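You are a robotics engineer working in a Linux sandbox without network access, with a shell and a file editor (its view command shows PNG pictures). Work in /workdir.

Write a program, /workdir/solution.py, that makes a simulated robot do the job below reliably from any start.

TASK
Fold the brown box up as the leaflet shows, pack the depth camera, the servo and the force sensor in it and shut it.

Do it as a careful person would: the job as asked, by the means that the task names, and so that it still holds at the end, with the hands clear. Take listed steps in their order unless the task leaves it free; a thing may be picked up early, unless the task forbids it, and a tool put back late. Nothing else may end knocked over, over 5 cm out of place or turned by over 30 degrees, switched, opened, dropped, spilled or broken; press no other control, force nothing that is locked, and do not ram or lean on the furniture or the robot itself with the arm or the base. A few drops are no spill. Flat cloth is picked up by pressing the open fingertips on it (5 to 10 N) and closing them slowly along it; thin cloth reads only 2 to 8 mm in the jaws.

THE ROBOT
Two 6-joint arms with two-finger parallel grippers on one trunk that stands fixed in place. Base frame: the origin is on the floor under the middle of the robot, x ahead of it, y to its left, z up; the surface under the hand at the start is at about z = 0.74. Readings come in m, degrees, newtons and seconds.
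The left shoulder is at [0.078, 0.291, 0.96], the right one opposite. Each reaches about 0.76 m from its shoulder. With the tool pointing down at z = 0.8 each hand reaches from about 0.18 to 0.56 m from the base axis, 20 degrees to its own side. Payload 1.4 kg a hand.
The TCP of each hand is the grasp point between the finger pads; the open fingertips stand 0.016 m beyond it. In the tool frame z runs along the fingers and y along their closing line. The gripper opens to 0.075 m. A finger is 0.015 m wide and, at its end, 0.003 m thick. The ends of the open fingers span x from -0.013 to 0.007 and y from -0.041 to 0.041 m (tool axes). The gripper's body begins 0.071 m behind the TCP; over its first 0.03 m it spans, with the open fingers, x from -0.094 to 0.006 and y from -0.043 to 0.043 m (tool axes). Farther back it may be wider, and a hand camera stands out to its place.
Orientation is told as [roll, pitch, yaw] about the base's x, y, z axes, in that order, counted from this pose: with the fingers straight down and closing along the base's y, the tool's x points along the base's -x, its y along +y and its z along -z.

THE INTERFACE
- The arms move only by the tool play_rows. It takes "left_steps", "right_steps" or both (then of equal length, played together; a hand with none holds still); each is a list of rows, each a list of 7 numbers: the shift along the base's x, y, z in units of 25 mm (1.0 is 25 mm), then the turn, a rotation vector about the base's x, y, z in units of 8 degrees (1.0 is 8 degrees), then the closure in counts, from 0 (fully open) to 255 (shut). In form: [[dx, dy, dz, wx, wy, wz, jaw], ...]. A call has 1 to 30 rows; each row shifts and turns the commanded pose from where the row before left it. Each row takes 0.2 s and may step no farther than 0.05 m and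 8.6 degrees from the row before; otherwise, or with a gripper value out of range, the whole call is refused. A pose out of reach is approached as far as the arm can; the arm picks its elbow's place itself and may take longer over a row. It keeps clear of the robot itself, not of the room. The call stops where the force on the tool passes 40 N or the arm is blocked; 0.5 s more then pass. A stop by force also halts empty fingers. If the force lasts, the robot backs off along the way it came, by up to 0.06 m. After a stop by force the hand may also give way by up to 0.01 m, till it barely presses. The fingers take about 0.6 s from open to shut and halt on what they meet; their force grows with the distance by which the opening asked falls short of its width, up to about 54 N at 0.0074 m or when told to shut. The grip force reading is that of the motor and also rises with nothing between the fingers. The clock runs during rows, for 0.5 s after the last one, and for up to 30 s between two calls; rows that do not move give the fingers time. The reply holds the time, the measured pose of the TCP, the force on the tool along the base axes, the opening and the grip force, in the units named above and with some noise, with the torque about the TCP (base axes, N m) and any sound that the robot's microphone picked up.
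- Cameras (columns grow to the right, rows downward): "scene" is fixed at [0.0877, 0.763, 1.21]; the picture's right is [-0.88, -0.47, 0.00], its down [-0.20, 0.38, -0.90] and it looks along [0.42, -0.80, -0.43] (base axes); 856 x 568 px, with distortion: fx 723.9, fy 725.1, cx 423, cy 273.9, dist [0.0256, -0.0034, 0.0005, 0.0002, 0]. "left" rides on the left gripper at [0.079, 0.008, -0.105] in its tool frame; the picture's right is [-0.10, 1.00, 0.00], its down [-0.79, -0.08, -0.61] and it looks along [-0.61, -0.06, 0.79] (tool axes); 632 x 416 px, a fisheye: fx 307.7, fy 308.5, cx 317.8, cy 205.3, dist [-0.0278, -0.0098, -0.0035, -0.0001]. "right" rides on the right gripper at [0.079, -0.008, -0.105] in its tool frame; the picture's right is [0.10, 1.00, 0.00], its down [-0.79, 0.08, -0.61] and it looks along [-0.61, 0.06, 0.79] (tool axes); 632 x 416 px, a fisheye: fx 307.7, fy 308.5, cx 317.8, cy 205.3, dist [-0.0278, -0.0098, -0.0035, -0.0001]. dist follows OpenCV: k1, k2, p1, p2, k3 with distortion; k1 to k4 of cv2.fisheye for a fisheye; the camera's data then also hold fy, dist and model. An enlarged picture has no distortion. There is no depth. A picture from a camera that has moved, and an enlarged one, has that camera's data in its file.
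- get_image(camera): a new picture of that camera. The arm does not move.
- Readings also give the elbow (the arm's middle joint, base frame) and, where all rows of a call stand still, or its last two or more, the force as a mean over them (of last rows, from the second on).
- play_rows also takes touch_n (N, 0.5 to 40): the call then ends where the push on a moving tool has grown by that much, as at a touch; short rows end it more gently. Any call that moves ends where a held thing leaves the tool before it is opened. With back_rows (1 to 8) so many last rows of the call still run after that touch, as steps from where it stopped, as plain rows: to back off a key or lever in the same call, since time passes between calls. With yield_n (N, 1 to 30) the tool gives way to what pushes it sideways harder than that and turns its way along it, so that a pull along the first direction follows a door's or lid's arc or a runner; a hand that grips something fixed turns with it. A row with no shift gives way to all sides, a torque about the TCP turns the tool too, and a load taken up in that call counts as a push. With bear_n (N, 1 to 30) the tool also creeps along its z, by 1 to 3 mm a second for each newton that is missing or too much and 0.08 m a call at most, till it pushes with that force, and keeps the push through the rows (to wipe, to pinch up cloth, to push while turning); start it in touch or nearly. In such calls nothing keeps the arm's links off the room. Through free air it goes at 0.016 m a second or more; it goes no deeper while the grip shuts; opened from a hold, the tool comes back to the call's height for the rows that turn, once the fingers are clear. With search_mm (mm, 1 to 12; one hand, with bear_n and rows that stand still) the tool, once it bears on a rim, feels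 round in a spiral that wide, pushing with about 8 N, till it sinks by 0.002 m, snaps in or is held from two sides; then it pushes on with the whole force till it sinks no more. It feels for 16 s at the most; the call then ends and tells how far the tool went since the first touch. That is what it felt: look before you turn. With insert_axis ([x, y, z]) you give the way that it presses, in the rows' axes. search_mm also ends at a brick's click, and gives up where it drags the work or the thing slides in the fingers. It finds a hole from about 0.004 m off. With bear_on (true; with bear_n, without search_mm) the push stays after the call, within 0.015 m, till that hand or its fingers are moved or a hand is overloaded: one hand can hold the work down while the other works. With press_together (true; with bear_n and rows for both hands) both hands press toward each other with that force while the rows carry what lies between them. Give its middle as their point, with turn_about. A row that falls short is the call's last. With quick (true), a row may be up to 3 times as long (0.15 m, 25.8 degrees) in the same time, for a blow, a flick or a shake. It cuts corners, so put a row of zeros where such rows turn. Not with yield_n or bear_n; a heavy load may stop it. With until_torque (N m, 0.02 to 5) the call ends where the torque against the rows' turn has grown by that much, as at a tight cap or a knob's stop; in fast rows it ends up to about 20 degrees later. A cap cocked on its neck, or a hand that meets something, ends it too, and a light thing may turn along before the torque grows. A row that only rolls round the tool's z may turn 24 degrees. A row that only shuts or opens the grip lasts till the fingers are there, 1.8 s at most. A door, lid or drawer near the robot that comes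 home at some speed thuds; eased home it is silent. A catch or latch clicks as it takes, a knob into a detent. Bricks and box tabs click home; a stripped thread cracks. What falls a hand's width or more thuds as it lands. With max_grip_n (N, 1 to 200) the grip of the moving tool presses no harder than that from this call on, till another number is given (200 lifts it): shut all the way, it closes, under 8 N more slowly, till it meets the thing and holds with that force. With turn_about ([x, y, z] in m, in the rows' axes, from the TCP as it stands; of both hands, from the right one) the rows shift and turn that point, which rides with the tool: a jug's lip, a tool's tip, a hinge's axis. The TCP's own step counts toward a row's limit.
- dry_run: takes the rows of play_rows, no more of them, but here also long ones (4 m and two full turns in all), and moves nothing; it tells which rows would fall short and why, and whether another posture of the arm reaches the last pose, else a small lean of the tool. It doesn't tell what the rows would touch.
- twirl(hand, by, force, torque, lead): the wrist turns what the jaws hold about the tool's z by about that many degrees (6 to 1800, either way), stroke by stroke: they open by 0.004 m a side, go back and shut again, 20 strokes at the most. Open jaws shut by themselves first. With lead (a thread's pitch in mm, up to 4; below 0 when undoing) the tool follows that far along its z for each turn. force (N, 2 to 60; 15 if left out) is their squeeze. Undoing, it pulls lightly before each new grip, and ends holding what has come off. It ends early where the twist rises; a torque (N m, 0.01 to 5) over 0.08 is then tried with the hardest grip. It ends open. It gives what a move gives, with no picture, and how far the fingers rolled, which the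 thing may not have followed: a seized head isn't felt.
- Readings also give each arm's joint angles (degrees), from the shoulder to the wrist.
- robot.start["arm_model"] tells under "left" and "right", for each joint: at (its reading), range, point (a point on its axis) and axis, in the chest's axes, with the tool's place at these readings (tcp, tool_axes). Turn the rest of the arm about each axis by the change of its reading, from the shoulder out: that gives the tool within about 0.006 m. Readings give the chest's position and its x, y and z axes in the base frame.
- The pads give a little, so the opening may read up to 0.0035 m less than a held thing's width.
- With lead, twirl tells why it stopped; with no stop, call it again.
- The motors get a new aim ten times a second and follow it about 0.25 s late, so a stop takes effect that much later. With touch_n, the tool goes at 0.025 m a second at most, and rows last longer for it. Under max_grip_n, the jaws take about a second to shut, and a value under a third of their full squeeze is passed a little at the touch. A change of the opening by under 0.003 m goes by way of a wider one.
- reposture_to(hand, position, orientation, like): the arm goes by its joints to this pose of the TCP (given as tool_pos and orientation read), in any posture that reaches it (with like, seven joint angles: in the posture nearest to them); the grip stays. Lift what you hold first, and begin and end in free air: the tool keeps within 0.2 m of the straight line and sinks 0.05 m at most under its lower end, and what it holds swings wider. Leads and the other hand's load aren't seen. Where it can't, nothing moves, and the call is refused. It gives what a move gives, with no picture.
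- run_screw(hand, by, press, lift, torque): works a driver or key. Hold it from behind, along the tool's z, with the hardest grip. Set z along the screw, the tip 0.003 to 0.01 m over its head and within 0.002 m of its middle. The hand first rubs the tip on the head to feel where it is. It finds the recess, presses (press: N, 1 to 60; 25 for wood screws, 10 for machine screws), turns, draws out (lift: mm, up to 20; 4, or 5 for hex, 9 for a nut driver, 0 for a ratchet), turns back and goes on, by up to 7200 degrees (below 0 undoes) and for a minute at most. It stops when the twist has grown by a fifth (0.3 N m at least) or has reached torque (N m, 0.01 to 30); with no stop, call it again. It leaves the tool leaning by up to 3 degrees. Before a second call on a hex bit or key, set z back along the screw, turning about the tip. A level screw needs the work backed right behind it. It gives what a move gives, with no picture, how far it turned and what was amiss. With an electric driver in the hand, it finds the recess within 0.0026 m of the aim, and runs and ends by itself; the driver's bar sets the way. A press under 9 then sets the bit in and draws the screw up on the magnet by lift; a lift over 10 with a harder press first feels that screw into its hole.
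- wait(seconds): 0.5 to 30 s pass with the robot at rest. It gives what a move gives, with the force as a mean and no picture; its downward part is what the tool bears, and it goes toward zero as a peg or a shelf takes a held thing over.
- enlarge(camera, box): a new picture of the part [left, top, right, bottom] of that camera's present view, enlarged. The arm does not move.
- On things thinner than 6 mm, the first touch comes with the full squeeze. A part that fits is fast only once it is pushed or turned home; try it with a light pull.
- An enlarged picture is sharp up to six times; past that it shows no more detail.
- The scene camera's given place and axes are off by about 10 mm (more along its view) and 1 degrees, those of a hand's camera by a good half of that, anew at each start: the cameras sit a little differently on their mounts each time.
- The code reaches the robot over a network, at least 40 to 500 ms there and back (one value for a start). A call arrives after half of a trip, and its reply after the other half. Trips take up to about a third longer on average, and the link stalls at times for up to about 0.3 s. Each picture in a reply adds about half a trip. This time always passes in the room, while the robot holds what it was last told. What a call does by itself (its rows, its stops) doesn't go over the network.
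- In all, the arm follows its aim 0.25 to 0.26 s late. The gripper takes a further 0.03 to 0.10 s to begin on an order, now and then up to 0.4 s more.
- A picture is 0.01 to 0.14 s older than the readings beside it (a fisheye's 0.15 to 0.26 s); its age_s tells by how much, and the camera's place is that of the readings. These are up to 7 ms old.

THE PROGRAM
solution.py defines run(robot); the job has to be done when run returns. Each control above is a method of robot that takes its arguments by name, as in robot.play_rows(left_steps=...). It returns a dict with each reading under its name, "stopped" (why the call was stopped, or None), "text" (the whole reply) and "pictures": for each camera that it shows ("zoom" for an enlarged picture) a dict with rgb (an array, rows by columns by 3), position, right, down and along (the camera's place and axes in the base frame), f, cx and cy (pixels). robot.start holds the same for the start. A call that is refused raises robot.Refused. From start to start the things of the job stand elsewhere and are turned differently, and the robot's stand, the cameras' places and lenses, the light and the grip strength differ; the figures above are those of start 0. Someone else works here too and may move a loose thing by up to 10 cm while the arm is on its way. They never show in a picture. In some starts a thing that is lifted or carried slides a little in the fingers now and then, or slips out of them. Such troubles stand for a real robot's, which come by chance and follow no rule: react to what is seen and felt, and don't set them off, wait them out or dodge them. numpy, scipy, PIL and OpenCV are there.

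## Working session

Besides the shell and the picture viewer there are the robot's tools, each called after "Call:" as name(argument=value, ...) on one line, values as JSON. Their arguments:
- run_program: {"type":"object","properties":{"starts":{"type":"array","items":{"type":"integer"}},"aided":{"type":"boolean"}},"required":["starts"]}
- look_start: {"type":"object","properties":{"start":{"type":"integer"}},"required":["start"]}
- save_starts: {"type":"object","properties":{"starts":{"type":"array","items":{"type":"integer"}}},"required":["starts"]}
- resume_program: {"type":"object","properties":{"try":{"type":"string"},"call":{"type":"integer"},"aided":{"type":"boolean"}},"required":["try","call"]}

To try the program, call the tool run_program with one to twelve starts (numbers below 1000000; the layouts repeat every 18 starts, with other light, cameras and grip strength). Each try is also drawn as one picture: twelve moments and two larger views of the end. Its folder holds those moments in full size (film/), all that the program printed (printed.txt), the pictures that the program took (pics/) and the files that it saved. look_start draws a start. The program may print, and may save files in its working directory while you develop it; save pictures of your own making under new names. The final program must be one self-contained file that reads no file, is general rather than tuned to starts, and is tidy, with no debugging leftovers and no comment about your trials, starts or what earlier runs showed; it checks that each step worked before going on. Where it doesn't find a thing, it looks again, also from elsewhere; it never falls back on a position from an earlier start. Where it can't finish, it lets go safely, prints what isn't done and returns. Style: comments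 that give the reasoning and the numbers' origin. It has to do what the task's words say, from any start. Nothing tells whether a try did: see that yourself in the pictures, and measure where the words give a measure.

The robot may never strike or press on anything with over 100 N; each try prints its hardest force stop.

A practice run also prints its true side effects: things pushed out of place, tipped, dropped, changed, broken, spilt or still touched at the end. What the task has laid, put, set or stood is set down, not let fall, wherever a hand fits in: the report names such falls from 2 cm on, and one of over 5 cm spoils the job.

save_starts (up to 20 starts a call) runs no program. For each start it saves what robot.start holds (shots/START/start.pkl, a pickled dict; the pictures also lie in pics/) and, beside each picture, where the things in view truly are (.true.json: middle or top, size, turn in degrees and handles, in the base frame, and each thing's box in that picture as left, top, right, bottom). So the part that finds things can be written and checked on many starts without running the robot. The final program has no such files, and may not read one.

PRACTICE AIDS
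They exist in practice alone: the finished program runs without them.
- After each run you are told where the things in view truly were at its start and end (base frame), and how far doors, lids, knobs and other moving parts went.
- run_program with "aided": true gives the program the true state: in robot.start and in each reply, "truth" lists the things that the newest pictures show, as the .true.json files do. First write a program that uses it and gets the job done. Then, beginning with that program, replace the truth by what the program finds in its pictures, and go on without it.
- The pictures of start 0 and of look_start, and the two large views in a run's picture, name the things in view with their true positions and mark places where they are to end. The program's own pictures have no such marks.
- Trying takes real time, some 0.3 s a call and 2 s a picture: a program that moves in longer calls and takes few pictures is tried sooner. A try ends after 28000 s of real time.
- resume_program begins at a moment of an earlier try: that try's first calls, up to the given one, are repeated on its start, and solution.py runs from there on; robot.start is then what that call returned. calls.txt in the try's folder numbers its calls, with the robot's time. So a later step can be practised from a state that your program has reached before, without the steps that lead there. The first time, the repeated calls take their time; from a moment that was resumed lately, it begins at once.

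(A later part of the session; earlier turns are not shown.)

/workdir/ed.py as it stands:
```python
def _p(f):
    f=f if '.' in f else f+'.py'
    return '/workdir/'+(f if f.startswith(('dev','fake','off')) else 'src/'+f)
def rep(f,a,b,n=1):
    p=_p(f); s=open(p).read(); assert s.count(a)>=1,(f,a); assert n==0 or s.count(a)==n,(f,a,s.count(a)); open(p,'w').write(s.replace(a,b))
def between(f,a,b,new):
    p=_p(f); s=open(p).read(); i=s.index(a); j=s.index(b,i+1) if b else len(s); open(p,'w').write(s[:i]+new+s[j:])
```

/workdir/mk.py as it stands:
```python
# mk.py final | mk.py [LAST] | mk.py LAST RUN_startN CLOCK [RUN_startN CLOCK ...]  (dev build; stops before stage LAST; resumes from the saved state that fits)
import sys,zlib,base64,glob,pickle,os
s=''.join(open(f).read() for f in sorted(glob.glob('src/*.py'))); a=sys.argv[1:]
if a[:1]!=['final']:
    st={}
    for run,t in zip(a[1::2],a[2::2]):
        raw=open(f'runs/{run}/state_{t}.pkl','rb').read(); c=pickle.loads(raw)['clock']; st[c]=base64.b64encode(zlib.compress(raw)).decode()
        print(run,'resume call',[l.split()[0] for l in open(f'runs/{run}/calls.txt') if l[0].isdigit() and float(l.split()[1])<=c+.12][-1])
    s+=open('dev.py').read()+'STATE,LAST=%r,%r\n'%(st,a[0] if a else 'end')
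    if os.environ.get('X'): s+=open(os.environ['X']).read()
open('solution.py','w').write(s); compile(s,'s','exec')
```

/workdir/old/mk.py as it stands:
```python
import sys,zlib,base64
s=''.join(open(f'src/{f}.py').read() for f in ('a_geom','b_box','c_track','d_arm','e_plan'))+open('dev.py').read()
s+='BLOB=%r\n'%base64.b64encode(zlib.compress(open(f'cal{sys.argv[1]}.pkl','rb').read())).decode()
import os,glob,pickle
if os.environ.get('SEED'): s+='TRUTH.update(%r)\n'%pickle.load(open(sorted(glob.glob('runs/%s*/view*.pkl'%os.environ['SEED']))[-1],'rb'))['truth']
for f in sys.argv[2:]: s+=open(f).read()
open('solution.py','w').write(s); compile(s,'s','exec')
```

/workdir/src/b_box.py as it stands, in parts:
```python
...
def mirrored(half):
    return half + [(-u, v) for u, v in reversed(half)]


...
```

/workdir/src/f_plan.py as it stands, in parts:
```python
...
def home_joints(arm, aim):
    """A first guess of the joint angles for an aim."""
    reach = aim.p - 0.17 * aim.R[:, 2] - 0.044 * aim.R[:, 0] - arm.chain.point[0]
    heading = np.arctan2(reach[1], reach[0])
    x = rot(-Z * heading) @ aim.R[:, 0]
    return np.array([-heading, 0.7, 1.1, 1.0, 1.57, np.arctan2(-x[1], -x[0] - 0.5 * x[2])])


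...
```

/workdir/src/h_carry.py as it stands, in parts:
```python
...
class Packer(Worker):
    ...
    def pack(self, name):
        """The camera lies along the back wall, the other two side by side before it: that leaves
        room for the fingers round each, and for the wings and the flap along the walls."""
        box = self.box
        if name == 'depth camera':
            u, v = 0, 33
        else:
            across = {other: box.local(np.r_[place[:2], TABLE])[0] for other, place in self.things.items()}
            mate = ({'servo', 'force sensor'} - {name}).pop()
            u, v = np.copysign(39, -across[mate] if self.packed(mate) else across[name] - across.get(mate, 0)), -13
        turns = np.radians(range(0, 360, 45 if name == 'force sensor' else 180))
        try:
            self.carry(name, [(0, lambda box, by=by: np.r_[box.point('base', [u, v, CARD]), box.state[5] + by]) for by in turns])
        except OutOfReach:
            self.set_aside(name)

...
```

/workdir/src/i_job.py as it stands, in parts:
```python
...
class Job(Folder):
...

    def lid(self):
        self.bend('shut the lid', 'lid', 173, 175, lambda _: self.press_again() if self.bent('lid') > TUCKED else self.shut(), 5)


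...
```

```bash
cd /workdir; python3 - <<'E'
from ed import *
rep('f_plan','''    """A first guess of the joint angles for an aim."""''','''    """A first guess of the joint angles for an aim. The right arm's are the left one's mirrored."""''')
rep('f_plan','np.array([-heading, 0.7, 1.1, 1.0, 1.57, np.arctan2(-x[1], -x[0] - 0.5 * x[2])])','np.array([-heading * arm.side, 0.7, 1.1, 1.0, 1.57, np.arctan2(-x[1], -x[0] - 0.5 * x[2]) * arm.side])')
E
python3 mk.py; sed -n 1,123p src/d_room.py; (python3 fake.py 11 & python3 fake.py 17; wait); grep "use carry" runs/fk_11/log.txt runs/fk_17/log.txt
```

```text
# ---------------------------------------------------------------- finding things on the table
def patch(x, y, half_x, half_y):
    """Points (m) that fill a rectangle given in mm."""
    return (np.mgrid[-half_x:half_x + 0.1:2, -half_y:half_y + 0.1:2].reshape(2, -1).T + [x, y]) * MM


def ring(radius):
    angles = np.linspace(0, 2 * np.pi, 48, endpoint=False)
    return np.c_[np.cos(angles), np.sin(angles)] * radius * MM


def frame(half_x, half_y):
    """Points along a rectangle's four sides, as many on each."""
    run, ends = np.tile(np.linspace(-0.7, 0.7, 12), 2), np.repeat([1, -1], 12)
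    return np.vstack([np.c_[run, ends], np.c_[ends, run]]) * [half_x, half_y] * MM


# name: half its size in mm (the jaws close along the second), and its looks as
# (colour, height in mm, points, weight): where that colour should be, and where it should not.
THINGS = {
    'depth camera': ((44, 13), [('black', 19, patch(0, 0, 38, 7), 1), ('black', 19, frame(49, 19), -1),
                                ('black', 19, np.vstack([patch(x, 0, 5, 4) for x in (-52, 52)]), -1)]),
    'servo': ((27, 21), [('purple', 20, patch(0, 0, 18, 4), 0.7), ('purple', 20, frame(27, 13), -0.5),
                         ('black', 20, np.vstack([patch(0, y, 18, 2) for y in (-13, 13)]), 0.3),
                         ('black', 20, frame(32, 27), -0.4)]),
    'force sensor': ((24, 24), [('red', 10, ring(21), 1), ('red', 10, ring(32), -0.7)]),
}
LEAFLET_LEAN = np.radians(30)      # the leaflet is an A3 sheet that leans back on a stand


def colour_mask(view, colour):
    soft = cv2.GaussianBlur(view.rgb, (0, 0), 1.0)
    r, g, b = soft.transpose(2, 0, 1)
    if colour == 'red':
        red = cv2.morphologyEx(np.uint8((r - 2 * g + b > 0.15 * r + 4) & (r > 1.1 * b)), cv2.MORPH_CLOSE, square(7))
        for rim in cv2.findContours(red, cv2.RETR_EXTERNAL, cv2.CHAIN_APPROX_SIMPLE)[0]:
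            cv2.fillConvexPoly(red, cv2.convexHull(rim), 1)       # the ring and the plate in it
        return red
    if colour == 'purple':
        return (b > 1.2 * g + 6) & (r > 1.02 * g)
    return (r < 0.5 * cv2.morphologyEx(r, cv2.MORPH_CLOSE, square(91))) & (brownness(soft) < 0.08)


class Map:
    """A grid of places over the table, onto which views are thrown at any height."""

    def __init__(self, tracker, views, middle=(0.52, 0), half=(0.42, 0.68), cell=4 * MM):
        self.views, self.cell, self.allowed = views, cell, True
        self.cameras = [tracker.camera(view)[:2] for view in views]
        self.unhidden = [tracker.unhidden.get(view.eye) for view in views]
        lines = [np.arange(at - by, at + by, cell) for at, by in zip(middle, half)]
        self.places = np.stack(np.meshgrid(*lines, [TABLE], indexing='ij'), -1)[:, :, 0]

    def share(self, images, shown, height):
        """The images' mean on the level at a height (mm); near views count for more."""
        total, count = 0, 0.5
        for image, seen, view, (place, axes) in zip(images, shown, self.views, self.cameras):
            rays = (self.places + Z * height * MM - place) @ axes
            pixels, weight = view.lens.pixels(rays), norm(rays) ** -3
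            total += weight * sample(np.float32(image * seen), pixels)
            count += weight * sample(seen, pixels)
        return np.float32(total / count)

    def card(self, height):
        return self.share([view.card for view in self.views], [view.free for view in self.views], height)

    def colour(self, colour, height):
        return self.share([colour_mask(view, colour) for view in self.views], self.unhidden, height)

    def match(self, parts, yaws):
        """The best score of a pattern of (map, points, weight), and its x, y and yaw."""
        found = []
        for yaw in np.radians(yaws):
            score = 0
            for image, points, weight in parts:
                cells = np.rint(points @ rot(Z * yaw)[:2, :2].T / self.cell).astype(int)
                reach = np.abs(cells).max()
                kernel = np.zeros((2 * reach + 1,) * 2, np.float32)
                np.add.at(kernel, tuple(cells.T + reach), weight / len(points))
                score += cv2.filter2D(image, -1, kernel, borderType=cv2.BORDER_CONSTANT)
            score = cv2.GaussianBlur(score, (0, 0), 2 * MM / self.cell) * self.allowed
            found.append((score.max(), *self.places.reshape(-1, 3)[score.argmax(), :2], yaw))
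        return max(found)[0], np.array(max(found)[1:])

    def find_box(self, state, tipped, turned):
        """The score and the place of the box, folded as in state and turned from there by so many degrees at most."""
        shape = Shape(np.r_[0, 0, -TABLE, 0, 0, 0, state[6:]], tipped)
        points = np.vstack([shape.point(name, face) for name, face in FACES.items()])
        level = np.rint(points[:, 2] / 0.025) * 25
        return self.match([(self.card(height), points[level == height, :2], np.mean(level == height))
                           for height in set(level)], np.degrees(state[5]) + np.arange(-turned, turned, 4))

    def find_thing(self, name):
        """A thing's place, or None."""
        (long, wide), looks = THINGS[name]
        maps = {key: self.colour(*key) for key in {look[:2] for look in looks}}
        score, place = self.match([(maps[look[:2]], *look[2:]) for look in looks], range(0, 180 if long > wide else 1, 4))
        self.score = score
        return place if score > 0.35 else None

    def find_leaflet(self):
        """Points all over the leaflet, found by its four brown drawings and the paper beside them."""
        sin, cos = np.sin(LEAFLET_LEAN), np.cos(LEAFLET_LEAN)
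        parts = []
        for up, brown, paper in ((40, (100, -100), (160, 50, -50, -150)), (70, (100, -100), (160, 30, -50, -150)),
                                 (145, (-151,), (-206, -101)), (223, (147,), (203, 98))):
            for spots, weight in ((brown, 1), (paper, -0.25)):
                points = np.vstack([patch(up * sin, across, 0, 18 * abs(weight)) for across in spots])
                parts.append((self.card(up * cos), points, weight * len(spots) / 9))
        score, (x, y, yaw) = self.match(parts, range(-70, 71, 3))
        self.score = score
        up, across = np.mgrid[0:305:16j, -210:210:22j].reshape(2, -1) * MM
        points = np.c_[up * sin, across, up * cos] @ rot(Z * yaw).T + [x, y, TABLE]
        return points if score > 0.45 else points[:0]

    def find_edge(self):
        """The table's near edge, where the dark floor begins: its normal and its distance from the origin."""
        light = self.share([view.rgb[..., 0] / np.percentile(view.rgb, 95) for view in self.views], self.unhidden, 0)
        x, y, yaw = self.match([(light, patch(10 * s, 0, 2, 350), s) for s in (1, -1)], range(-60, 61))[1]
        inward = np.array([np.cos(yaw), np.sin(yaw)])
        return inward, inward @ [x, y]
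17 clock 1287 cpu 39 LIMIT 0 TRUNK 0 aside 1
11 clock 1315 cpu 48 LIMIT 0 TRUNK 0 aside 1
runs/fk_11/log.txt:   0   use carry left [0 0 f] [0 36.6 48] 0s
runs/fk_11/log.txt:1024   use carry right [0 15 f] [2.2 26.1 18.6] 0s
runs/fk_11/log.txt:1046   use carry left [270 15 f] [14.2 14.3 11] 1s
runs/fk_11/log.txt:1074   use carry left [120 30 f] [8.6 18.7 7.3] 9s
runs/fk_17/log.txt:   0   use carry left [0 0 f] [0 23 48] 0s
runs/fk_17/log.txt:1009   use carry right [180 15 f] [2.2 14.9 18.6] 0s
runs/fk_17/log.txt:1037   use carry left [270 40 f] [29.9 3.2 5.6] 3s
runs/fk_17/log.txt:1064   use carry left [0 0 f] [0 25.9 10.3] 0s
```

```bash
cd /workdir; python3 - <<'E'
from ed import *
rep('h_carry','u, v = 0, 33','u, v = 0, 35')
rep('h_carry',"across.get(mate, 0)), -13","across.get(mate, 0)), -14")
rep('h_carry',"np.radians(range(0, 360, 45 if name == 'force sensor' else 180))","np.radians(range(0, 360, {'depth camera': 180, 'servo': 90, 'force sensor': 45}[name]))")
E
python3 mk.py; (python3 fake.py 11 8 & python3 fake.py 17 4; wait); grep "use carry" runs/fk_{11,17,8,4}/log.txt; cat t20.py
```

```text
17 clock 1287 cpu 44 LIMIT 0 TRUNK 0 aside 1
11 clock 1315 cpu 46 LIMIT 0 TRUNK 0 aside 1
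4 clock 1301 cpu 34 LIMIT 0 TRUNK 0 aside 2
8 clock 1339 cpu 46 LIMIT 0 TRUNK 0 aside 2
runs/fk_11/log.txt:   0   use carry left [0 0 f] [0 36.6 48] 0s
runs/fk_11/log.txt:1024   use carry right [0 15 f] [2.2 25.8 18.6] 0s
runs/fk_11/log.txt:1046   use carry left [0 15 f] [2.2 14.1 10.9] 0s
runs/fk_11/log.txt:1073   use carry left [90 30 f] [7.7 19.3 7.9] 9s
runs/fk_17/log.txt:   0   use carry left [0 0 f] [0 23 48] 0s
runs/fk_17/log.txt:1009   use carry right [180 15 f] [2.2 14.9 18.6] 0s
runs/fk_17/log.txt:1037   use carry left [270 40 f] [31 3.2 4.9] 6s
runs/fk_17/log.txt:1064   use carry left [0 0 f] [0 25.9 10.3] 0s
runs/fk_8/log.txt:   0   use carry left [0 0 f] [0 28.2 41.7] 0s
runs/fk_8/log.txt:  18   use carry left [0 0 f] [0 15.1 39.4] 0s
runs/fk_8/log.txt:1060   use carry right [180 40 f] [6 13.8 10.9] 0s
runs/fk_8/log.txt:1088   use carry left [0 0 f] [0 12 13] 0s
runs/fk_8/log.txt:1112   use carry left [180 0 f] [0 22.8 10.3] 0s
runs/fk_4/log.txt:   0   use carry left [180 0 f] [0 24.1 48] 0s
runs/fk_4/log.txt:  17   use carry left [0 0 f] [0 39 48] 0s
runs/fk_4/log.txt:1018   use carry right [0 15 f] [2.2 16.2 18.6] 0s
runs/fk_4/log.txt:1050   use carry left [180 0 f] [0 16.3 13] 0s
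runs/fk_4/log.txt:1075   use carry left [0 0 f] [0 28.6 10.3] 0s
from rv import *
for f in sorted(glob.glob(f'runs/{sys.argv[1]}/log.txt')):
    d=f.split('/')[1]; ks=[int(l.split()[2]) for l in open(f) if '  look ' in l and l.count(',')>=7]
    n=0
    for k in ks:
        T,vs,tr=load(f'{d}:{k}')
        if tr['back wall']['now']<10: continue
        n+=1
        if n>6: break
        W=Worker.__new__(Worker); W.tracker=T; W.edge=pickle.load(open(sorted(glob.glob(f'runs/{d}/state_1???.pkl'))[0],'rb'))['job']['edge']
        W.park=lambda *a:None; W.arms=[]; W.overview=lambda:vs[::-1]; W.things={}
        try: W.look_round(); ok=''
        except Trouble as e: ok='FAIL'
        off=T.x[T.PLACE][:2]-tr['brown box']['centre'][:2]
        S=Shape(true_state(tr),0)
        print(d[4:],k,ok,'%.0f+%.0f / %.0f+%.0f'%(W.angle('back'),W.angle('lid'),tr['back wall']['now'],tr['lid']['now']),(off*1e3).round(),[(n[0],'in'*bool((abs(S.local(np.array(tr[n]['centre']))[:2])<[90,70]).all()),None if n not in W.things else round(norm(W.things[n][:2]-off-tr[n]['centre'][:2])*1e3)) for n in THINGS],flush=True)
```

```bash
cd /workdir; grep "use carry" runs/072_start107/log.txt; sed -i "s/print(d\[4:\],k,ok,/print(d[4:],k,ok,'TIPPED'*T.tipped,/" t20.py; (timeout 500 python3 t20.py '072_start9*' > /tmp/a.txt 2>&1 & timeout 500 python3 t20.py '072_start10*' > /tmp/b.txt 2>&1; wait); cat /tmp/a.txt /tmp/b.txt | cut -c1-150
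```

```text
  45   use carry left [0 0 f] [0 19 48] 0s
2116   use carry left [0 0 f] [0 20.1 10.3] 0s
2180   use carry left [270 40 f] [29.8 3.2 5.6] 3s
2219   use carry right [180 15 f] [4.5 12.9 8.5] 0s
start90 137   44+2 / 44+1 [ 6. -3.] [('d', '', 2), ('s', '', 4), ('f', '', 2)]
start90 163   88+89 / 87+91 [ 5. -2.] [('d', 'in', 587), ('s', 'in', None), ('f', 'in', None)]
start91 120   43+0 / 42+0 [-20.  -4.] [('d', '', 1), ('s', '', 6), ('f', '', 2)]
start91 144   88+89 / 87+93 [-20.  -2.] [('d', 'in', 517), ('s', 'in', None), ('f', 'in', None)]
start92 118   44+1 / 44+1 [-1. -5.] [('d', '', 2), ('s', '', 3), ('f', '', 4)]
start92 140   89+89 / 87+93 [-3. -5.] [('d', 'in', 752), ('s', 'in', None), ('f', 'in', None)]
start93 119   44+1 / 44+1 [-12.  -4.] [('d', '', 0), ('s', '', 4), ('f', '', 1)]
start93 140   89+89 / 87+93 [-14.  -4.] [('d', 'in', 621), ('s', 'in', None), ('f', 'in', None)]
start97 116   44+3 / 45+1 [-2.  3.] [('d', '', 1), ('s', '', 4), ('f', '', 3)]
start97 140   89+89 / 87+93 [-2.  3.] [('d', 'in', 839), ('s', 'in', None), ('f', 'in', None)]
start98 157   43+2 / 44+1 [ 2. -1.] [('d', '', 4), ('s', '', 9), ('f', '', 3)]
start98 181   88+88 / 87+92 [-1. -0.] [('d', 'in', 534), ('s', 'in', None), ('f', 'in', None)]
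start100 116   42+0 / 42+0 [ 2. -5.] [('d', '', 6), ('s', '', 4), ('f', '', 1)]
start100 137   89+93 / 87+93 [ 2. -5.] [('d', 'in', 545), ('s', 'in', None), ('f', 'in', None)]
start101 120   43+0 / 42+0 [3. 5.] [('d', '', 4), ('s', '', 7), ('f', '', 6)]
start101 132   43+0 / 42+0 [3. 6.] [('d', '', 4), ('s', '', 7), ('f', 'in', 2)]
start101 151   88+89 / 87+93 [1. 6.] [('d', 'in', 631), ('s', 'in', None), ('f', 'in', None)]
start102 132   44+2 / 44+1 [-5. -0.] [('d', '', 1), ('s', '', 6), ('f', '', 2)]
start102 153   89+89 / 87+93 [-8.  0.] [('d', 'in', 638), ('s', 'in', None), ('f', 'in', None)]
start104 122   43+1 / 43+1 [-5.  2.] [('d', '', 4), ('s', '', 3), ('f', '', 5)]
start104 146   89+89 / 87+92 [-6.  3.] [('d', 'in', 584), ('s', 'in', None), ('f', 'in', None)]
start105 133   44+-0 / 43+0 [-2. -4.] [('d', '', 2), ('s', '', 4), ('f', '', 3)]
start105 155   89+89 / 87+93 [-4. -4.] [('d', 'in', 746), ('s', 'in', None), ('f', 'in', None)]
start107 163   44+-1 / 42+0 [ 2. -2.] [('d', '', 4), ('s', '', 8), ('f', '', 2)]
start107 187   89+89 / 87+93 [ 3. -3.] [('d', 'in', 592), ('s', 'in', None), ('f', 'in', None)]
```

```bash
cd /workdir; python3 - <<'E'
from ed import *
rep('i_job',"""    def lid(self):
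""","""    def lid(self):
        self.folding = False
""")
E
python3 mk.py; python3 fake.py 6; sed -n 255,356p src/i_job.py
```

```text
6 clock 1264 cpu 39 LIMIT 0 TRUNK 0 aside 0
        self.move(arm, aims[1], step=12)
        self.settle(arm, aims[1])
        self.move(arm, aims[2], swing=2, max_grip_n=30)
        self.move(arm, *aims[3:5], step=4, swing=2)
        self.wait(5)
        self.move(arm, *aims[5:], step=12, swing=5)
        self.look_across(arm, Crease(self.box, 'front').out, [('front', 40, 15), ('top', 45, 20), ('inner', 6, 4)])

    def rolled(self):
        """The rolled inner wall is hard to see, but nothing else keeps the front wall upright."""
        return self.angle('front') > 82

    def roll_over(self):
        """The back of the leading finger pushes low on the inner wall, which stands the front wall
        up, till the other finger can hold that from outside. Then it rolls the inner wall over the
        ears and down. A hard, rolling pinch just over the base draws the tabs into their slots."""
        arm = self.roles()[0]

        def plan(box, camera, pitch):
            crease, low = Crease(box, 'front'), 5.5 + 6 * sind(abs(pitch))

            def pad(finger, at, lean, gap, out=0, down=0):
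                return tip_aim(crease.point(*at), facing(crease.out, camera, lean, pitch), gap, finger * crease.out,
                               out * crease.out - down * Z)

            behind = on_inner(crease.angle, self.bent('inner'), 14, 16)
            # This way was worked out on a model of the three creases, to allow for errors of 4 mm.
            stops = [((-20, 90), 0, 34), ((-20, 58), 0, 34), ((-20, 20), 0, 32)] if self.rolled() else [
                ((behind[0] + 3, 100), 43, 41), (behind, 43, 41), ((29, 60), 43, 41, -1.5, 0), ((2, 56), 49, 45, -2.5, 1),
                ((-12, 58), 46, 40, -4, 1), ((-22, 64), 51, 37, -4, 0), ((-24, 53), 31, 41, -3.5, 3),
                ((-26, 44), 19, 33, -0.5, 5), ((-29, 38), 11, 31, 1, 5), ((-27, 20), 0, 32, 2, 3)]
            return [*[pad(-1, *stop) for stop in stops], pad(1, (2.5, low), 0, 27, 0, 2),
                    pad(1, (1.5, low), 7, 0), pad(1, (1.5, low), -2, 0), pad(1, (3, low), 4, 15)]

        action = self.choose(plan, stances([arm]), list(PANELS))
        self.pin_base(action)
        _, behind, *rolling, pinch, draw, loosen = self.begin(action)
        self.move(arm, behind, step=10, max_grip_n=200)
        self.settle(arm, behind, 2)
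        self.clicks *= self.rolled()
        for aim in rolling:
            # The robot may take the wall that slips past its fingers for a lost load, and stop.
            if not self.move(arm, aim, step=2, swing=3) and not self.struck:
                self.move(arm, aim, step=2, swing=3)
            if self.struck or arm.force[2] > 25:
                break
        else:
            for aim in (pinch, draw, loosen, pinch, draw):
                self.move(arm, aim, swing=1.5)
            self.wait(2)
        # Two walls and the ear between them are under 10 mm thick.
        tight = 6 < arm.gap < 11
        here = Aim(*arm.pose(), arm.gap + 26)
        self.leave(arm, here, here.moved(Z * 0.04), here.moved(Z * 0.09))
        guesses = [('front', 80, 25), ('top', 75 if tight else 50, 4), ('inner', 102, 4) if tight else ('inner', 60, 25)]
        guesses += [(name, min(self.angle(name) + 4, 89), 3) for name in list(LATCHED)[3:]]
        self.look_across(arm, Crease(self.box, 'front').out, guesses)
        if self.rolled() and self.clicks < 2:
            self.latch()
        if self.rolled() and self.clicks:
            self.tracker.fix(LATCHED)
            self.look(arm)

    def latch(self):
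        """A press on the rolled wall's ridge clicks its tabs home."""
        arm = self.roles()[0]

        def plan(box, camera, pitch):
            crease = Crease(box, 'front')
            aim = tip_aim(self.ridge(box), facing(crease.out, camera, 0, pitch), 0)
            return [aim.moved(Z * 0.03), aim.pushing(-28 * Z)]

        action = self.choose(plan, stances([arm]), list(PANELS))
        self.pin_base(action)
        press = self.begin(action)[1]
        if not self.rolled():
            return
        arm.pressing = True
        self.bear(arm, press.pushing(-14 * Z))
        for force in (22, 28, 28):
            if self.clicks < 2:
                self.move(arm, arm.bearing(press.pushing(-force * Z)))
        self.ease_off(arm)

    @staticmethod
    def ridge(box):
        return box.point('top', [0, -118, 0])

    def raise_back(self):
        """One hand tips the tray up by its front wall, so that the other can get under the lid.
        That one then stays there while the tray is set down again, and pushes the back wall upright."""
        front, back = self.roles()

        def pushing(box, camera, pitch):
            crease = Crease(box, 'back')

            def at(tilt, wall, lid):
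                return on_lid(tilt + wall, lid, 60, 5) + 140 * (ray(tilt) - ray(0))

            # Pushed near its crease, the lid stays almost straight, so its wings pass the back ears.
            stops = [((240, 45), 60, 0), ((170, 28), 60, 0), ((80, 28), 60, 0), (at(25, 12, 15), 60, 0)]
            stops += [(at(tilt, wall, 13), lean, 3 * ray(tilt + wall + 105)) for tilt, wall, lean in (
```

Call:
run_program(starts=[108,110,112,113,114,115,116,117,119,121,124,125], aided=true)

```text
start 108: the program ran to its end; ended at 2287 s after 1123 calls; force stops 0; side effects: none; picture: runs/073_start108/film.png
truly, at the start (base frame, m): brown box middle [0.514, 0.03, 0.741], turned -169.0 degrees; depth camera middle [0.509, -0.331, 0.75], turned 34.0 degrees; brown box inside top [0.514, 0.028, 0.743], turned -169.0 degrees; servo middle [0.5, 0.39, 0.75], turned -44.0 degrees; force sensor middle [0.416, 0.334, 0.749], turned 169.0 degrees; brown box right front ear middle [0.384, 0.1, 0.741], turned to -0.0 degrees (shut 90.0, open 0.0); brown box inner wall middle [0.486, 0.17, 0.741], turned to 0.0 degrees (shut 90.0, open 0.0); brown box wall top middle [0.491, 0.145, 0.741], turned to 0.0 degrees (shut 90.0, open 0.0); brown box front wall middle [0.496, 0.12, 0.741], turned to -0.0 degrees (shut 90.0, open 0.0); brown box right side middle [0.402, 0.008, 0.741], turned to 0.0 degrees (shut 90.0, open 0.0); brown box right lid wing middle [0.447, -0.168, 0.741], turned to 0.0 degrees (shut 90.0, open 0.0); brown box left front ear middle [0.608, 0.144, 0.741], turned to -0.0 degrees (shut 90.0, open 0.0); brown box right back ear middle [0.42, -0.082, 0.741], turned to 0.0 degrees (shut 90.0, open 0.0); brown box lid flap middle [0.564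, -0.226, 0.741], turned to 0.0 degrees (shut 90.0, open 0.0); brown box left side middle [0.626, 0.052, 0.741], turned to 0.0 degrees (shut 90.0, open 0.0); brown box back wall middle [0.532, -0.06, 0.741], turned to -0.0 degrees (shut 90.0, open 0.0)
truly, at the end (base frame, m): brown box middle [0.404, 0.071, 0.741], turned -179.0 degrees; brown box inside top [0.404, 0.07, 0.743], turned -179.0 degrees; brown box wall top middle [0.404, 0.138, 0.787], turned to 87.4 degrees (shut 90.0, open 0.0); brown box front wall middle [0.404, 0.141, 0.764], turned to 89.4 degrees (shut 90.0, open 0.0); brown box inner wall middle [0.404, 0.134, 0.765], turned to 91.6 degrees (shut 90.0, open 0.0); brown box lid flap middle [0.404, 0.129, 0.765], turned to 85.2 degrees (shut 90.0, open 0.0); brown box right side middle [0.313, 0.071, 0.764], turned to 90.1 degrees (shut 90.0, open 0.0); brown box right lid wing middle [0.317, 0.066, 0.768], turned to 88.7 degrees (shut 90.0, open 0.0); brown box lid middle [0.404, 0.064, 0.785], turned to 94.4 degrees (shut 90.0, open 0.0)
truly, parts that move: brown box right front ear turns from 90 (shut) to 0 (open) degrees: -0 at the start, -14.5 to 155.8 on the way, 89.6 at the end; brown box inner wall turns from 90 (shut) to 0 (open) degrees: 0 at the start, 0 to 109.8 on the way, 91.6 at the end; brown box wall top turns from 90 (shut) to 0 (open) degrees: 0 at the start, -0.4 to 97 on the way, 87.4 at the end; brown box front wall turns from 90 (shut) to 0 (open) degrees: -0 at the start, -0.3 to 90.5 on the way, 89.4 at the end; brown box right side turns from 90 (shut) to 0 (open) degrees: 0 at the start, 0 to 141.4 on the way, 90.1 at the end; brown box right lid wing turns from 90 (shut) to 0 (open) degrees: 0 at the start,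 0 to 149.7 on the way, 88.7 at the end; brown box left front ear turns from 90 (shut) to 0 (open) degrees: -0 at the start, -10.4 to 152.4 on the way, 89.6 at the end; brown box right back ear turns from 90 (shut) to 0 (open) degrees: 0 at the start, -14.4 to 151.4 on the way, 89.4 at the end

start 110: the program ran to its end; ended at 2237 s after 1217 calls; force stops 1, the hardest at 40 N; side effects: none; picture: runs/073_start110/film.png
truly, at the start (base frame, m): brown box middle [0.456, 0.055, 0.741], turned -166.0 degrees; depth camera middle [0.454, -0.442, 0.75], turned 69.0 degrees; brown box inside top [0.456, 0.053, 0.743], turned -166.0 degrees; servo middle [0.433, 0.245, 0.75], turned -137.0 degrees; force sensor middle [0.553, 0.273, 0.749], turned -71.0 degrees; brown box right back ear middle [0.367, -0.061, 0.741], turned to 0.0 degrees (shut 90.0, open 0.0); brown box right lid wing middle [0.398, -0.145, 0.741], turned to 0.0 degrees (shut 90.0, open 0.0); brown box right side middle [0.345, 0.028, 0.741], turned to 0.0 degrees (shut 90.0, open 0.0); brown box back wall middle [0.478, -0.034, 0.741], turned to -0.0 degrees (shut 90.0, open 0.0); brown box right front ear middle [0.323, 0.119, 0.741], turned to -0.0 degrees (shut 90.0, open 0.0); brown box lid middle [0.498, -0.118, 0.741], turned to -0.0 degrees (shut 90.0, open 0.0); brown box inner wall middle [0.422, 0.194, 0.741], turned to 0.0 degrees (shut 90.0, open 0.0); brown box wall top middle [0.428, 0.169, 0.741], turned to -0.0 degrees (shut 90.0, open 0.0); brown box front wall middle [0.434, 0.144, 0.741], turned to -0.0 degrees (shut 90.0, open 0.0); brown box lid flap middle [0.518, -0.198, 0.741], turned to 0.0 degrees (shut 90.0, open 0.0); brown box left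 back ear middle [0.588, -0.006, 0.741], turned to 0.0 degrees (shut 90.0, open 0.0)
truly, at the end (base frame, m): brown box middle [0.412, 0.07, 0.741], turned -179.0 degrees; brown box wall top middle [0.411, 0.136, 0.787], turned to 83.0 degrees (shut 90.0, open 0.0); brown box front wall middle [0.411, 0.139, 0.764], turned to 89.4 degrees (shut 90.0, open 0.0); brown box inner wall middle [0.411, 0.132, 0.765], turned to 96.1 degrees (shut 90.0, open 0.0); brown box lid flap middle [0.411, 0.128, 0.768], turned to 86.7 degrees (shut 90.0, open 0.0); brown box right side middle [0.321, 0.067, 0.764], turned to 90.3 degrees (shut 90.0, open 0.0); brown box right lid wing middle [0.325, 0.063, 0.77], turned to 87.9 degrees (shut 90.0, open 0.0); brown box lid middle [0.413, 0.063, 0.787], turned to 92.7 degrees (shut 90.0, open 0.0)
truly, parts that move: brown box right back ear turns from 90 (shut) to 0 (open) degrees: 0 at the start, -12.5 to 147.7 on the way, 89.4 at the end; brown box right lid wing turns from 90 (shut) to 0 (open) degrees: 0 at the start, 0 to 147.8 on the way, 87.9 at the end; brown box right side turns from 90 (shut) to 0 (open) degrees: 0 at the start, 0 to 140.4 on the way, 90.3 at the end; brown box back wall turns from 90 (shut) to 0 (open) degrees: -0 at the start, -0.7 to 90.6 on the way, 87.2 at the end; brown box right front ear turns from 90 (shut) to 0 (open) degrees: -0 at the start, -12.5 to 154.4 on the way, 89.6 at the end; brown box lid turns from 90 (shut) to 0 (open) degrees: -0 at the start, -1.3 to 92.7 on the way, 92.7 at the end; brown box inner wall turns from 90 (shut) to 0 (open) degrees: 0 at the start, -0.1 to 109.2 on the way, 96.1 at the end; brown box wall top turns from 90 (shut) to 0 (open) degrees: -0 at the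 start, -0.3 to 97.9 on the way, 83 at the end
fold a wing in: the box is not as it was expected; looking again
fold a wing in: the box is not as it was expected; looking again

start 112: the program ran to its end; ended at 1907 s after 1102 calls; force stops 0; side effects: none; picture: runs/073_start112/film.png
truly, at the start (base frame, m): brown box middle [0.378, -0.006, 0.741], turned -158.0 degrees; depth camera middle [0.317, -0.532, 0.75], turned 51.0 degrees; brown box inside top [0.379, -0.007, 0.743], turned -158.0 degrees; servo middle [0.435, 0.214, 0.75], turned 153.0 degrees; force sensor middle [0.311, 0.177, 0.749], turned 1.0 degrees; brown box wall top middle [0.334, 0.103, 0.741], turned to -0.0 degrees (shut 90.0, open 0.0); brown box front wall middle [0.343, 0.079, 0.741], turned to -0.0 degrees (shut 90.0, open 0.0); brown box inner wall middle [0.324, 0.127, 0.741], turned to 0.0 degrees (shut 90.0, open 0.0); brown box right lid wing middle [0.351, -0.213, 0.741], turned to 0.0 degrees (shut 90.0, open 0.0); brown box right back ear middle [0.308, -0.133, 0.741], turned to 0.0 degrees (shut 90.0, open 0.0); brown box lid middle [0.446, -0.171, 0.741], turned to -0.0 degrees (shut 90.0, open 0.0); brown box back wall middle [0.413, -0.091, 0.741], turned to -0.0 degrees (shut 90.0, open 0.0); brown box right front ear middle [0.237, 0.038, 0.741], turned to -0.0 degrees (shut 90.0, open 0.0); brown box left front ear middle [0.448, 0.125, 0.741], turned to -0.0 degrees (shut 90.0, open 0.0); brown box lid flap middle [0.477, -0.246, 0.741], turned to 0.0 degrees (shut 90.0, open 0.0); brown box right side middle [0.273, -0.049, 0.741], turned to 0.0 degrees (shut 90.0, open 0.0)
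truly, at the end (base frame, m): brown box middle [0.416, 0.081, 0.741], turned -178.0 degrees; brown box inside top [0.416, 0.079, 0.743], turned -178.0 degrees; brown box wall top middle [0.414, 0.147, 0.787], turned to 82.9 degrees (shut 90.0, open 0.0); brown box front wall middle [0.414, 0.15, 0.764], turned to 89.4 degrees (shut 90.0, open 0.0); brown box inner wall middle [0.414, 0.143, 0.765], turned to 96.1 degrees (shut 90.0, open 0.0); brown box lid flap middle [0.414, 0.139, 0.768], turned to 86.5 degrees (shut 90.0, open 0.0); brown box right side middle [0.325, 0.078, 0.764], turned to 90.9 degrees (shut 90.0, open 0.0); brown box right lid wing middle [0.329, 0.074, 0.769], turned to 88.1 degrees (shut 90.0, open 0.0); brown box lid middle [0.416, 0.074, 0.786], turned to 93.1 degrees (shut 90.0, open 0.0)
truly, parts that move: brown box wall top turns from 90 (shut) to 0 (open) degrees: -0 at the start, -0.3 to 97.1 on the way, 82.9 at the end; brown box front wall turns from 90 (shut) to 0 (open) degrees: -0 at the start, -0.6 to 90.7 on the way, 89.4 at the end; brown box inner wall turns from 90 (shut) to 0 (open) degrees: 0 at the start, 0 to 110.1 on the way, 96.1 at the end; brown box right lid wing turns from 90 (shut) to 0 (open) degrees: 0 at the start, 0 to 148.3 on the way, 88.1 at the end; brown box right back ear turns from 90 (shut) to 0 (open) degrees: 0 at the start, -11 to 150.6 on the way, 89.4 at the end; brown box lid turns from 90 (shut) to 0 (open) degrees: -0 at the start, -0.5 to 93.1 on the way, 93.1 at the end; brown box back wall turns from 90 (shut) to 0 (open) degrees: -0 at the start, -2.3 to 90.6 on the way, 87.2 at the end; brown box right front ear turns from 90 (shut) to 0 (open) degrees: -0 at the start, -11 to 151.5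 on the way, 89.6 at the end

start 113: the program ran to its end; ended at 2548 s after 1185 calls; force stops 1, the hardest at 45 N; side effects: none; picture: runs/073_start113/film.png
truly, at the start (base frame, m): brown box middle [0.481, -0.017, 0.741], turned -177.0 degrees; depth camera middle [0.466, -0.436, 0.75], turned 124.0 degrees; brown box inside top [0.481, -0.019, 0.743], turned -177.0 degrees; servo middle [0.339, 0.165, 0.75], turned 53.0 degrees; force sensor middle [0.44, 0.283, 0.749], turned 101.0 degrees; brown box right front ear middle [0.362, 0.072, 0.741], turned to -0.0 degrees (shut 90.0, open 0.0); brown box right back ear middle [0.371, -0.114, 0.741], turned to 0.0 degrees (shut 90.0, open 0.0); brown box right lid wing middle [0.385, -0.203, 0.741], turned to 0.0 degrees (shut 90.0, open 0.0); brown box inner wall middle [0.474, 0.126, 0.741], turned to 0.0 degrees (shut 90.0, open 0.0); brown box wall top middle [0.475, 0.1, 0.741], turned to -0.0 degrees (shut 90.0, open 0.0); brown box right side middle [0.367, -0.023, 0.741], turned to 0.0 degrees (shut 90.0, open 0.0); brown box front wall middle [0.476, 0.074, 0.741], turned to -0.0 degrees (shut 90.0, open 0.0); brown box back wall middle [0.485, -0.109, 0.741], turned to -0.0 degrees (shut 90.0, open 0.0); brown box lid middle [0.489, -0.195, 0.741], turned to -0.0 degrees (shut 90.0, open 0.0); brown box lid flap middle [0.493, -0.277, 0.741], turned to 0.0 degrees (shut 90.0, open 0.0); brown box left front ear middle [0.59, 0.082, 0.741], turned to -0.0 degrees (shut 90.0, open 0.0)
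truly, at the end (base frame, m): brown box middle [0.416, 0.076, 0.741], turned -179.0 degrees; brown box inside top [0.416, 0.074, 0.743], turned -179.0 degrees; brown box wall top middle [0.415, 0.142, 0.787], turned to 88.0 degrees (shut 90.0, open 0.0); brown box front wall middle [0.415, 0.145, 0.764], turned to 89.4 degrees (shut 90.0, open 0.0); brown box inner wall middle [0.415, 0.139, 0.765], turned to 92.5 degrees (shut 90.0, open 0.0); brown box lid flap middle [0.415, 0.134, 0.765], turned to 83.8 degrees (shut 90.0, open 0.0); brown box right side middle [0.325, 0.074, 0.764], turned to 90.5 degrees (shut 90.0, open 0.0); brown box right lid wing middle [0.329, 0.069, 0.768], turned to 89.7 degrees (shut 90.0, open 0.0); brown box lid middle [0.416, 0.069, 0.785], turned to 94.2 degrees (shut 90.0, open 0.0)
truly, parts that move: brown box right front ear turns from 90 (shut) to 0 (open) degrees: -0 at the start, -14.9 to 151.8 on the way, 89.6 at the end; brown box right back ear turns from 90 (shut) to 0 (open) degrees: 0 at the start, -14.8 to 151.7 on the way, 89.4 at the end; brown box right lid wing turns from 90 (shut) to 0 (open) degrees: 0 at the start, 0 to 152 on the way, 89.7 at the end; brown box inner wall turns from 90 (shut) to 0 (open) degrees: 0 at the start, 0 to 106.5 on the way, 92.5 at the end; brown box wall top turns from 90 (shut) to 0 (open) degrees: -0 at the start, -0.3 to 97.6 on the way, 88 at the end; brown box right side turns from 90 (shut) to 0 (open) degrees: 0 at the start, 0 to 141.6 on the way, 90.5 at the end; brown box front wall turns from 90 (shut) to 0 (open) degrees: -0 at the start, -0.3 to 90.5 on the way, 89.4 at the end; brown box back wall turns from 90 (shut) to 0 (open) degrees: -0 at the start, -0.6 to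 90.6 on the way, 87.3 at the end
fold a wing in: the box is not as it was expected; looking again

start 114: the program ran to its end; ended at 2025 s after 1146 calls; force stops 0; side effects: none; picture: runs/073_start114/film.png
truly, at the start (base frame, m): brown box middle [0.382, -0.057, 0.741], turned -156.0 degrees; depth camera middle [0.273, -0.378, 0.75], turned -25.0 degrees; brown box inside top [0.382, -0.059, 0.743], turned -156.0 degrees; servo middle [0.338, 0.31, 0.75], turned -15.0 degrees; force sensor middle [0.208, 0.145, 0.749], turned -21.0 degrees; brown box right back ear middle [0.316, -0.188, 0.741], turned to 0.0 degrees (shut 90.0, open 0.0); brown box inner wall middle [0.323, 0.073, 0.741], turned to 0.0 degrees (shut 90.0, open 0.0); brown box wall top middle [0.333, 0.05, 0.741], turned to -0.0 degrees (shut 90.0, open 0.0); brown box back wall middle [0.42, -0.141, 0.741], turned to -0.0 degrees (shut 90.0, open 0.0); brown box right lid wing middle [0.362, -0.265, 0.741], turned to 0.0 degrees (shut 90.0, open 0.0); brown box front wall middle [0.344, 0.026, 0.741], turned to -0.0 degrees (shut 90.0, open 0.0); brown box right side middle [0.278, -0.105, 0.741], turned to 0.0 degrees (shut 90.0, open 0.0); brown box lid middle [0.455, -0.22, 0.741], turned to -0.0 degrees (shut 90.0, open 0.0); brown box left front ear middle [0.447, 0.075, 0.741], turned to -0.0 degrees (shut 90.0, open 0.0); brown box right front ear middle [0.239, -0.019, 0.741], turned to -0.0 degrees (shut 90.0, open 0.0); brown box lid flap middle [0.489, -0.295, 0.741], turned to 0.0 degrees (shut 90.0, open 0.0)
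truly, at the end (base frame, m): brown box middle [0.416, 0.071, 0.741], turned -178.0 degrees; brown box inside top [0.416, 0.069, 0.743], turned -178.0 degrees; brown box wall top middle [0.413, 0.137, 0.787], turned to 83.3 degrees (shut 90.0, open 0.0); brown box front wall middle [0.413, 0.14, 0.764], turned to 89.4 degrees (shut 90.0, open 0.0); brown box inner wall middle [0.414, 0.133, 0.765], turned to 95.8 degrees (shut 90.0, open 0.0); brown box lid flap middle [0.414, 0.129, 0.765], turned to 85.2 degrees (shut 90.0, open 0.0); brown box right side middle [0.325, 0.067, 0.764], turned to 90.2 degrees (shut 90.0, open 0.0); brown box right lid wing middle [0.329, 0.063, 0.768], turned to 90.1 degrees (shut 90.0, open 0.0); brown box lid middle [0.416, 0.064, 0.785], turned to 94.3 degrees (shut 90.0, open 0.0)
truly, parts that move: brown box right back ear turns from 90 (shut) to 0 (open) degrees: 0 at the start, -9.7 to 150 on the way, 89.4 at the end; brown box inner wall turns from 90 (shut) to 0 (open) degrees: 0 at the start, 0 to 109.9 on the way, 95.8 at the end; brown box wall top turns from 90 (shut) to 0 (open) degrees: -0 at the start, -0.4 to 98.1 on the way, 83.3 at the end; brown box back wall turns from 90 (shut) to 0 (open) degrees: -0 at the start, -0.7 to 90.6 on the way, 87.3 at the end; brown box right lid wing turns from 90 (shut) to 0 (open) degrees: 0 at the start, 0 to 153.4 on the way, 90.1 at the end; brown box front wall turns from 90 (shut) to 0 (open) degrees: -0 at the start, -0.3 to 90.5 on the way, 89.4 at the end; brown box right side turns from 90 (shut) to 0 (open) degrees: 0 at the start, 0 to 139.6 on the way, 90.2 at the end; brown box lid turns from 90 (shut) to 0 (open) degrees: -0 at the start, -0.5 to 94.3 on the way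, 94.3 at the end
fold a wing in: the box is not as it was expected; looking again
lay the box straight: the box is not as it was expected; looking again

start 115: the program ran to its end; ended at 1764 s after 1031 calls; force stops 0; side effects: none; picture: runs/073_start115/film.png
truly, at the start (base frame, m): brown box middle [0.424, 0.095, 0.741], turned -169.0 degrees; depth camera middle [0.313, -0.358, 0.75], turned -71.0 degrees; brown box inside top [0.424, 0.094, 0.743], turned -169.0 degrees; servo middle [0.23, 0.261, 0.75], turned 149.0 degrees; force sensor middle [0.318, 0.269, 0.749], turned -122.0 degrees; brown box right back ear middle [0.329, -0.015, 0.741], turned to 0.0 degrees (shut 90.0, open 0.0); brown box right lid wing middle [0.355, -0.102, 0.741], turned to 0.0 degrees (shut 90.0, open 0.0); brown box inner wall middle [0.398, 0.236, 0.741], turned to 0.0 degrees (shut 90.0, open 0.0); brown box right side middle [0.312, 0.074, 0.741], turned to 0.0 degrees (shut 90.0, open 0.0); brown box wall top middle [0.402, 0.211, 0.741], turned to -0.0 degrees (shut 90.0, open 0.0); brown box front wall middle [0.407, 0.186, 0.741], turned to -0.0 degrees (shut 90.0, open 0.0); brown box right front ear middle [0.295, 0.167, 0.741], turned to -0.0 degrees (shut 90.0, open 0.0); brown box back wall middle [0.441, 0.005, 0.741], turned to -0.0 degrees (shut 90.0, open 0.0); brown box lid middle [0.457, -0.08, 0.741], turned to -0.0 degrees (shut 90.0, open 0.0); brown box left front ear middle [0.519, 0.209, 0.741], turned to -0.0 degrees (shut 90.0, open 0.0); brown box lid flap middle [0.472, -0.161, 0.741], turned to 0.0 degrees (shut 90.0, open 0.0)
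truly, at the end (base frame, m): brown box middle [0.419, 0.065, 0.741], turned -177.0 degrees; brown box inside top [0.419, 0.063, 0.743], turned -177.0 degrees; brown box wall top middle [0.415, 0.13, 0.787], turned to 83.9 degrees (shut 90.0, open 0.0); brown box front wall middle [0.415, 0.134, 0.764], turned to 89.4 degrees (shut 90.0, open 0.0); brown box inner wall middle [0.415, 0.127, 0.765], turned to 95.5 degrees (shut 90.0, open 0.0); brown box lid flap middle [0.415, 0.122, 0.764], turned to 84.9 degrees (shut 90.0, open 0.0); brown box right side middle [0.327, 0.06, 0.764], turned to 89.4 degrees (shut 90.0, open 0.0); brown box right lid wing middle [0.332, 0.055, 0.768], turned to 89.1 degrees (shut 90.0, open 0.0); brown box lid middle [0.419, 0.058, 0.784], turned to 94.4 degrees (shut 90.0, open 0.0)
truly, parts that move: brown box right back ear turns from 90 (shut) to 0 (open) degrees: 0 at the start, -9.5 to 150.9 on the way, 89.4 at the end; brown box right lid wing turns from 90 (shut) to 0 (open) degrees: 0 at the start, 0 to 152.2 on the way, 89.1 at the end; brown box inner wall turns from 90 (shut) to 0 (open) degrees: 0 at the start, -0.2 to 109.9 on the way, 95.5 at the end; brown box right side turns from 90 (shut) to 0 (open) degrees: 0 at the start, 0 to 139 on the way, 89.4 at the end; brown box wall top turns from 90 (shut) to 0 (open) degrees: -0 at the start, -0.4 to 98 on the way, 83.9 at the end; brown box front wall turns from 90 (shut) to 0 (open) degrees: -0 at the start, -0.3 to 90.5 on the way, 89.4 at the end; brown box right front ear turns from 90 (shut) to 0 (open) degrees: -0 at the start, -9.5 to 150.2 on the way, 89.6 at the end; brown box back wall turns from 90 (shut) to 0 (open) degrees: -0 at the start, -0.6 to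 90.6 on the way, 87.4 at the end

start 116: the program ran to its end; ended at 2421 s after 1377 calls; force stops 3, the hardest at 40 N; side effects: none; picture: runs/073_start116/film.png
truly, at the start (base frame, m): brown box middle [0.519, 0.061, 0.741], turned -154.0 degrees; depth camera middle [0.641, -0.317, 0.75], turned 135.0 degrees; brown box inside top [0.52, 0.059, 0.743], turned -154.0 degrees; servo middle [0.43, 0.274, 0.75], turned -47.0 degrees; force sensor middle [0.315, 0.235, 0.749], turned 98.0 degrees; brown box right front ear middle [0.375, 0.095, 0.741], turned to -0.0 degrees (shut 90.0, open 0.0); brown box inner wall middle [0.456, 0.189, 0.741], turned to 0.0 degrees (shut 90.0, open 0.0); brown box wall top middle [0.467, 0.166, 0.741], turned to -0.0 degrees (shut 90.0, open 0.0); brown box front wall middle [0.479, 0.143, 0.741], turned to -0.0 degrees (shut 90.0, open 0.0); brown box right back ear middle [0.457, -0.071, 0.741], turned to 0.0 degrees (shut 90.0, open 0.0); brown box right side middle [0.416, 0.01, 0.741], turned to 0.0 degrees (shut 90.0, open 0.0); brown box right lid wing middle [0.505, -0.148, 0.741], turned to 0.0 degrees (shut 90.0, open 0.0); brown box left front ear middle [0.58, 0.196, 0.741], turned to -0.0 degrees (shut 90.0, open 0.0); brown box back wall middle [0.559, -0.022, 0.741], turned to -0.0 degrees (shut 90.0, open 0.0); brown box left side middle [0.622, 0.111, 0.741], turned to 0.0 degrees (shut 90.0, open 0.0); brown box lid middle [0.597, -0.099, 0.741], turned to -0.0 degrees (shut 90.0, open 0.0)
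truly, at the end (base frame, m): brown box middle [0.412, 0.057, 0.785], turned -178.0 degrees; depth camera middle [0.641, -0.317, 0.75], turned 135.0 degrees; brown box inside top [0.412, 0.055, 0.785], turned -178.0 degrees; servo middle [0.418, 0.381, 0.75], turned -50.0 degrees; force sensor middle [0.276, 0.34, 0.749], turned 98.0 degrees; brown box wall top middle [0.411, 0.08, 0.862], turned to 81.5 degrees (shut 90.0, open 0.0); brown box front wall middle [0.41, 0.097, 0.846], turned to 89.4 degrees (shut 90.0, open 0.0); brown box inner wall middle [0.411, 0.09, 0.842], turned to 97.4 degrees (shut 90.0, open 0.0); brown box right front ear middle [0.347, 0.092, 0.844], turned to 89.6 degrees (shut 90.0, open 0.0); brown box lid flap middle [0.421, -0.183, 0.754], turned to 45.1 degrees (shut 90.0, open 0.0); brown box right side middle [0.321, 0.039, 0.802], turned to 89.7 degrees (shut 90.0, open 0.0); brown box right lid wing middle [0.33, -0.112, 0.758], turned to 87.0 degrees (shut 90.0, open 0.0); brown box left side middle [0.504, 0.046, 0.802], turned to 88.7 degrees (shut 90.0, open 0.0); brown box lid middle [0.418, -0.106, 0.742], turned to -0.0 degrees (shut 90.0, open 0.0); brown box left lid wing middle [0.508, -0.106, 0.758], turned to 79.5 degrees (shut 90.0, open 0.0); brown box right back ear middle [0.348, -0.012, 0.76], turned to 85.7 degrees (shut 90.0, open 0.0)
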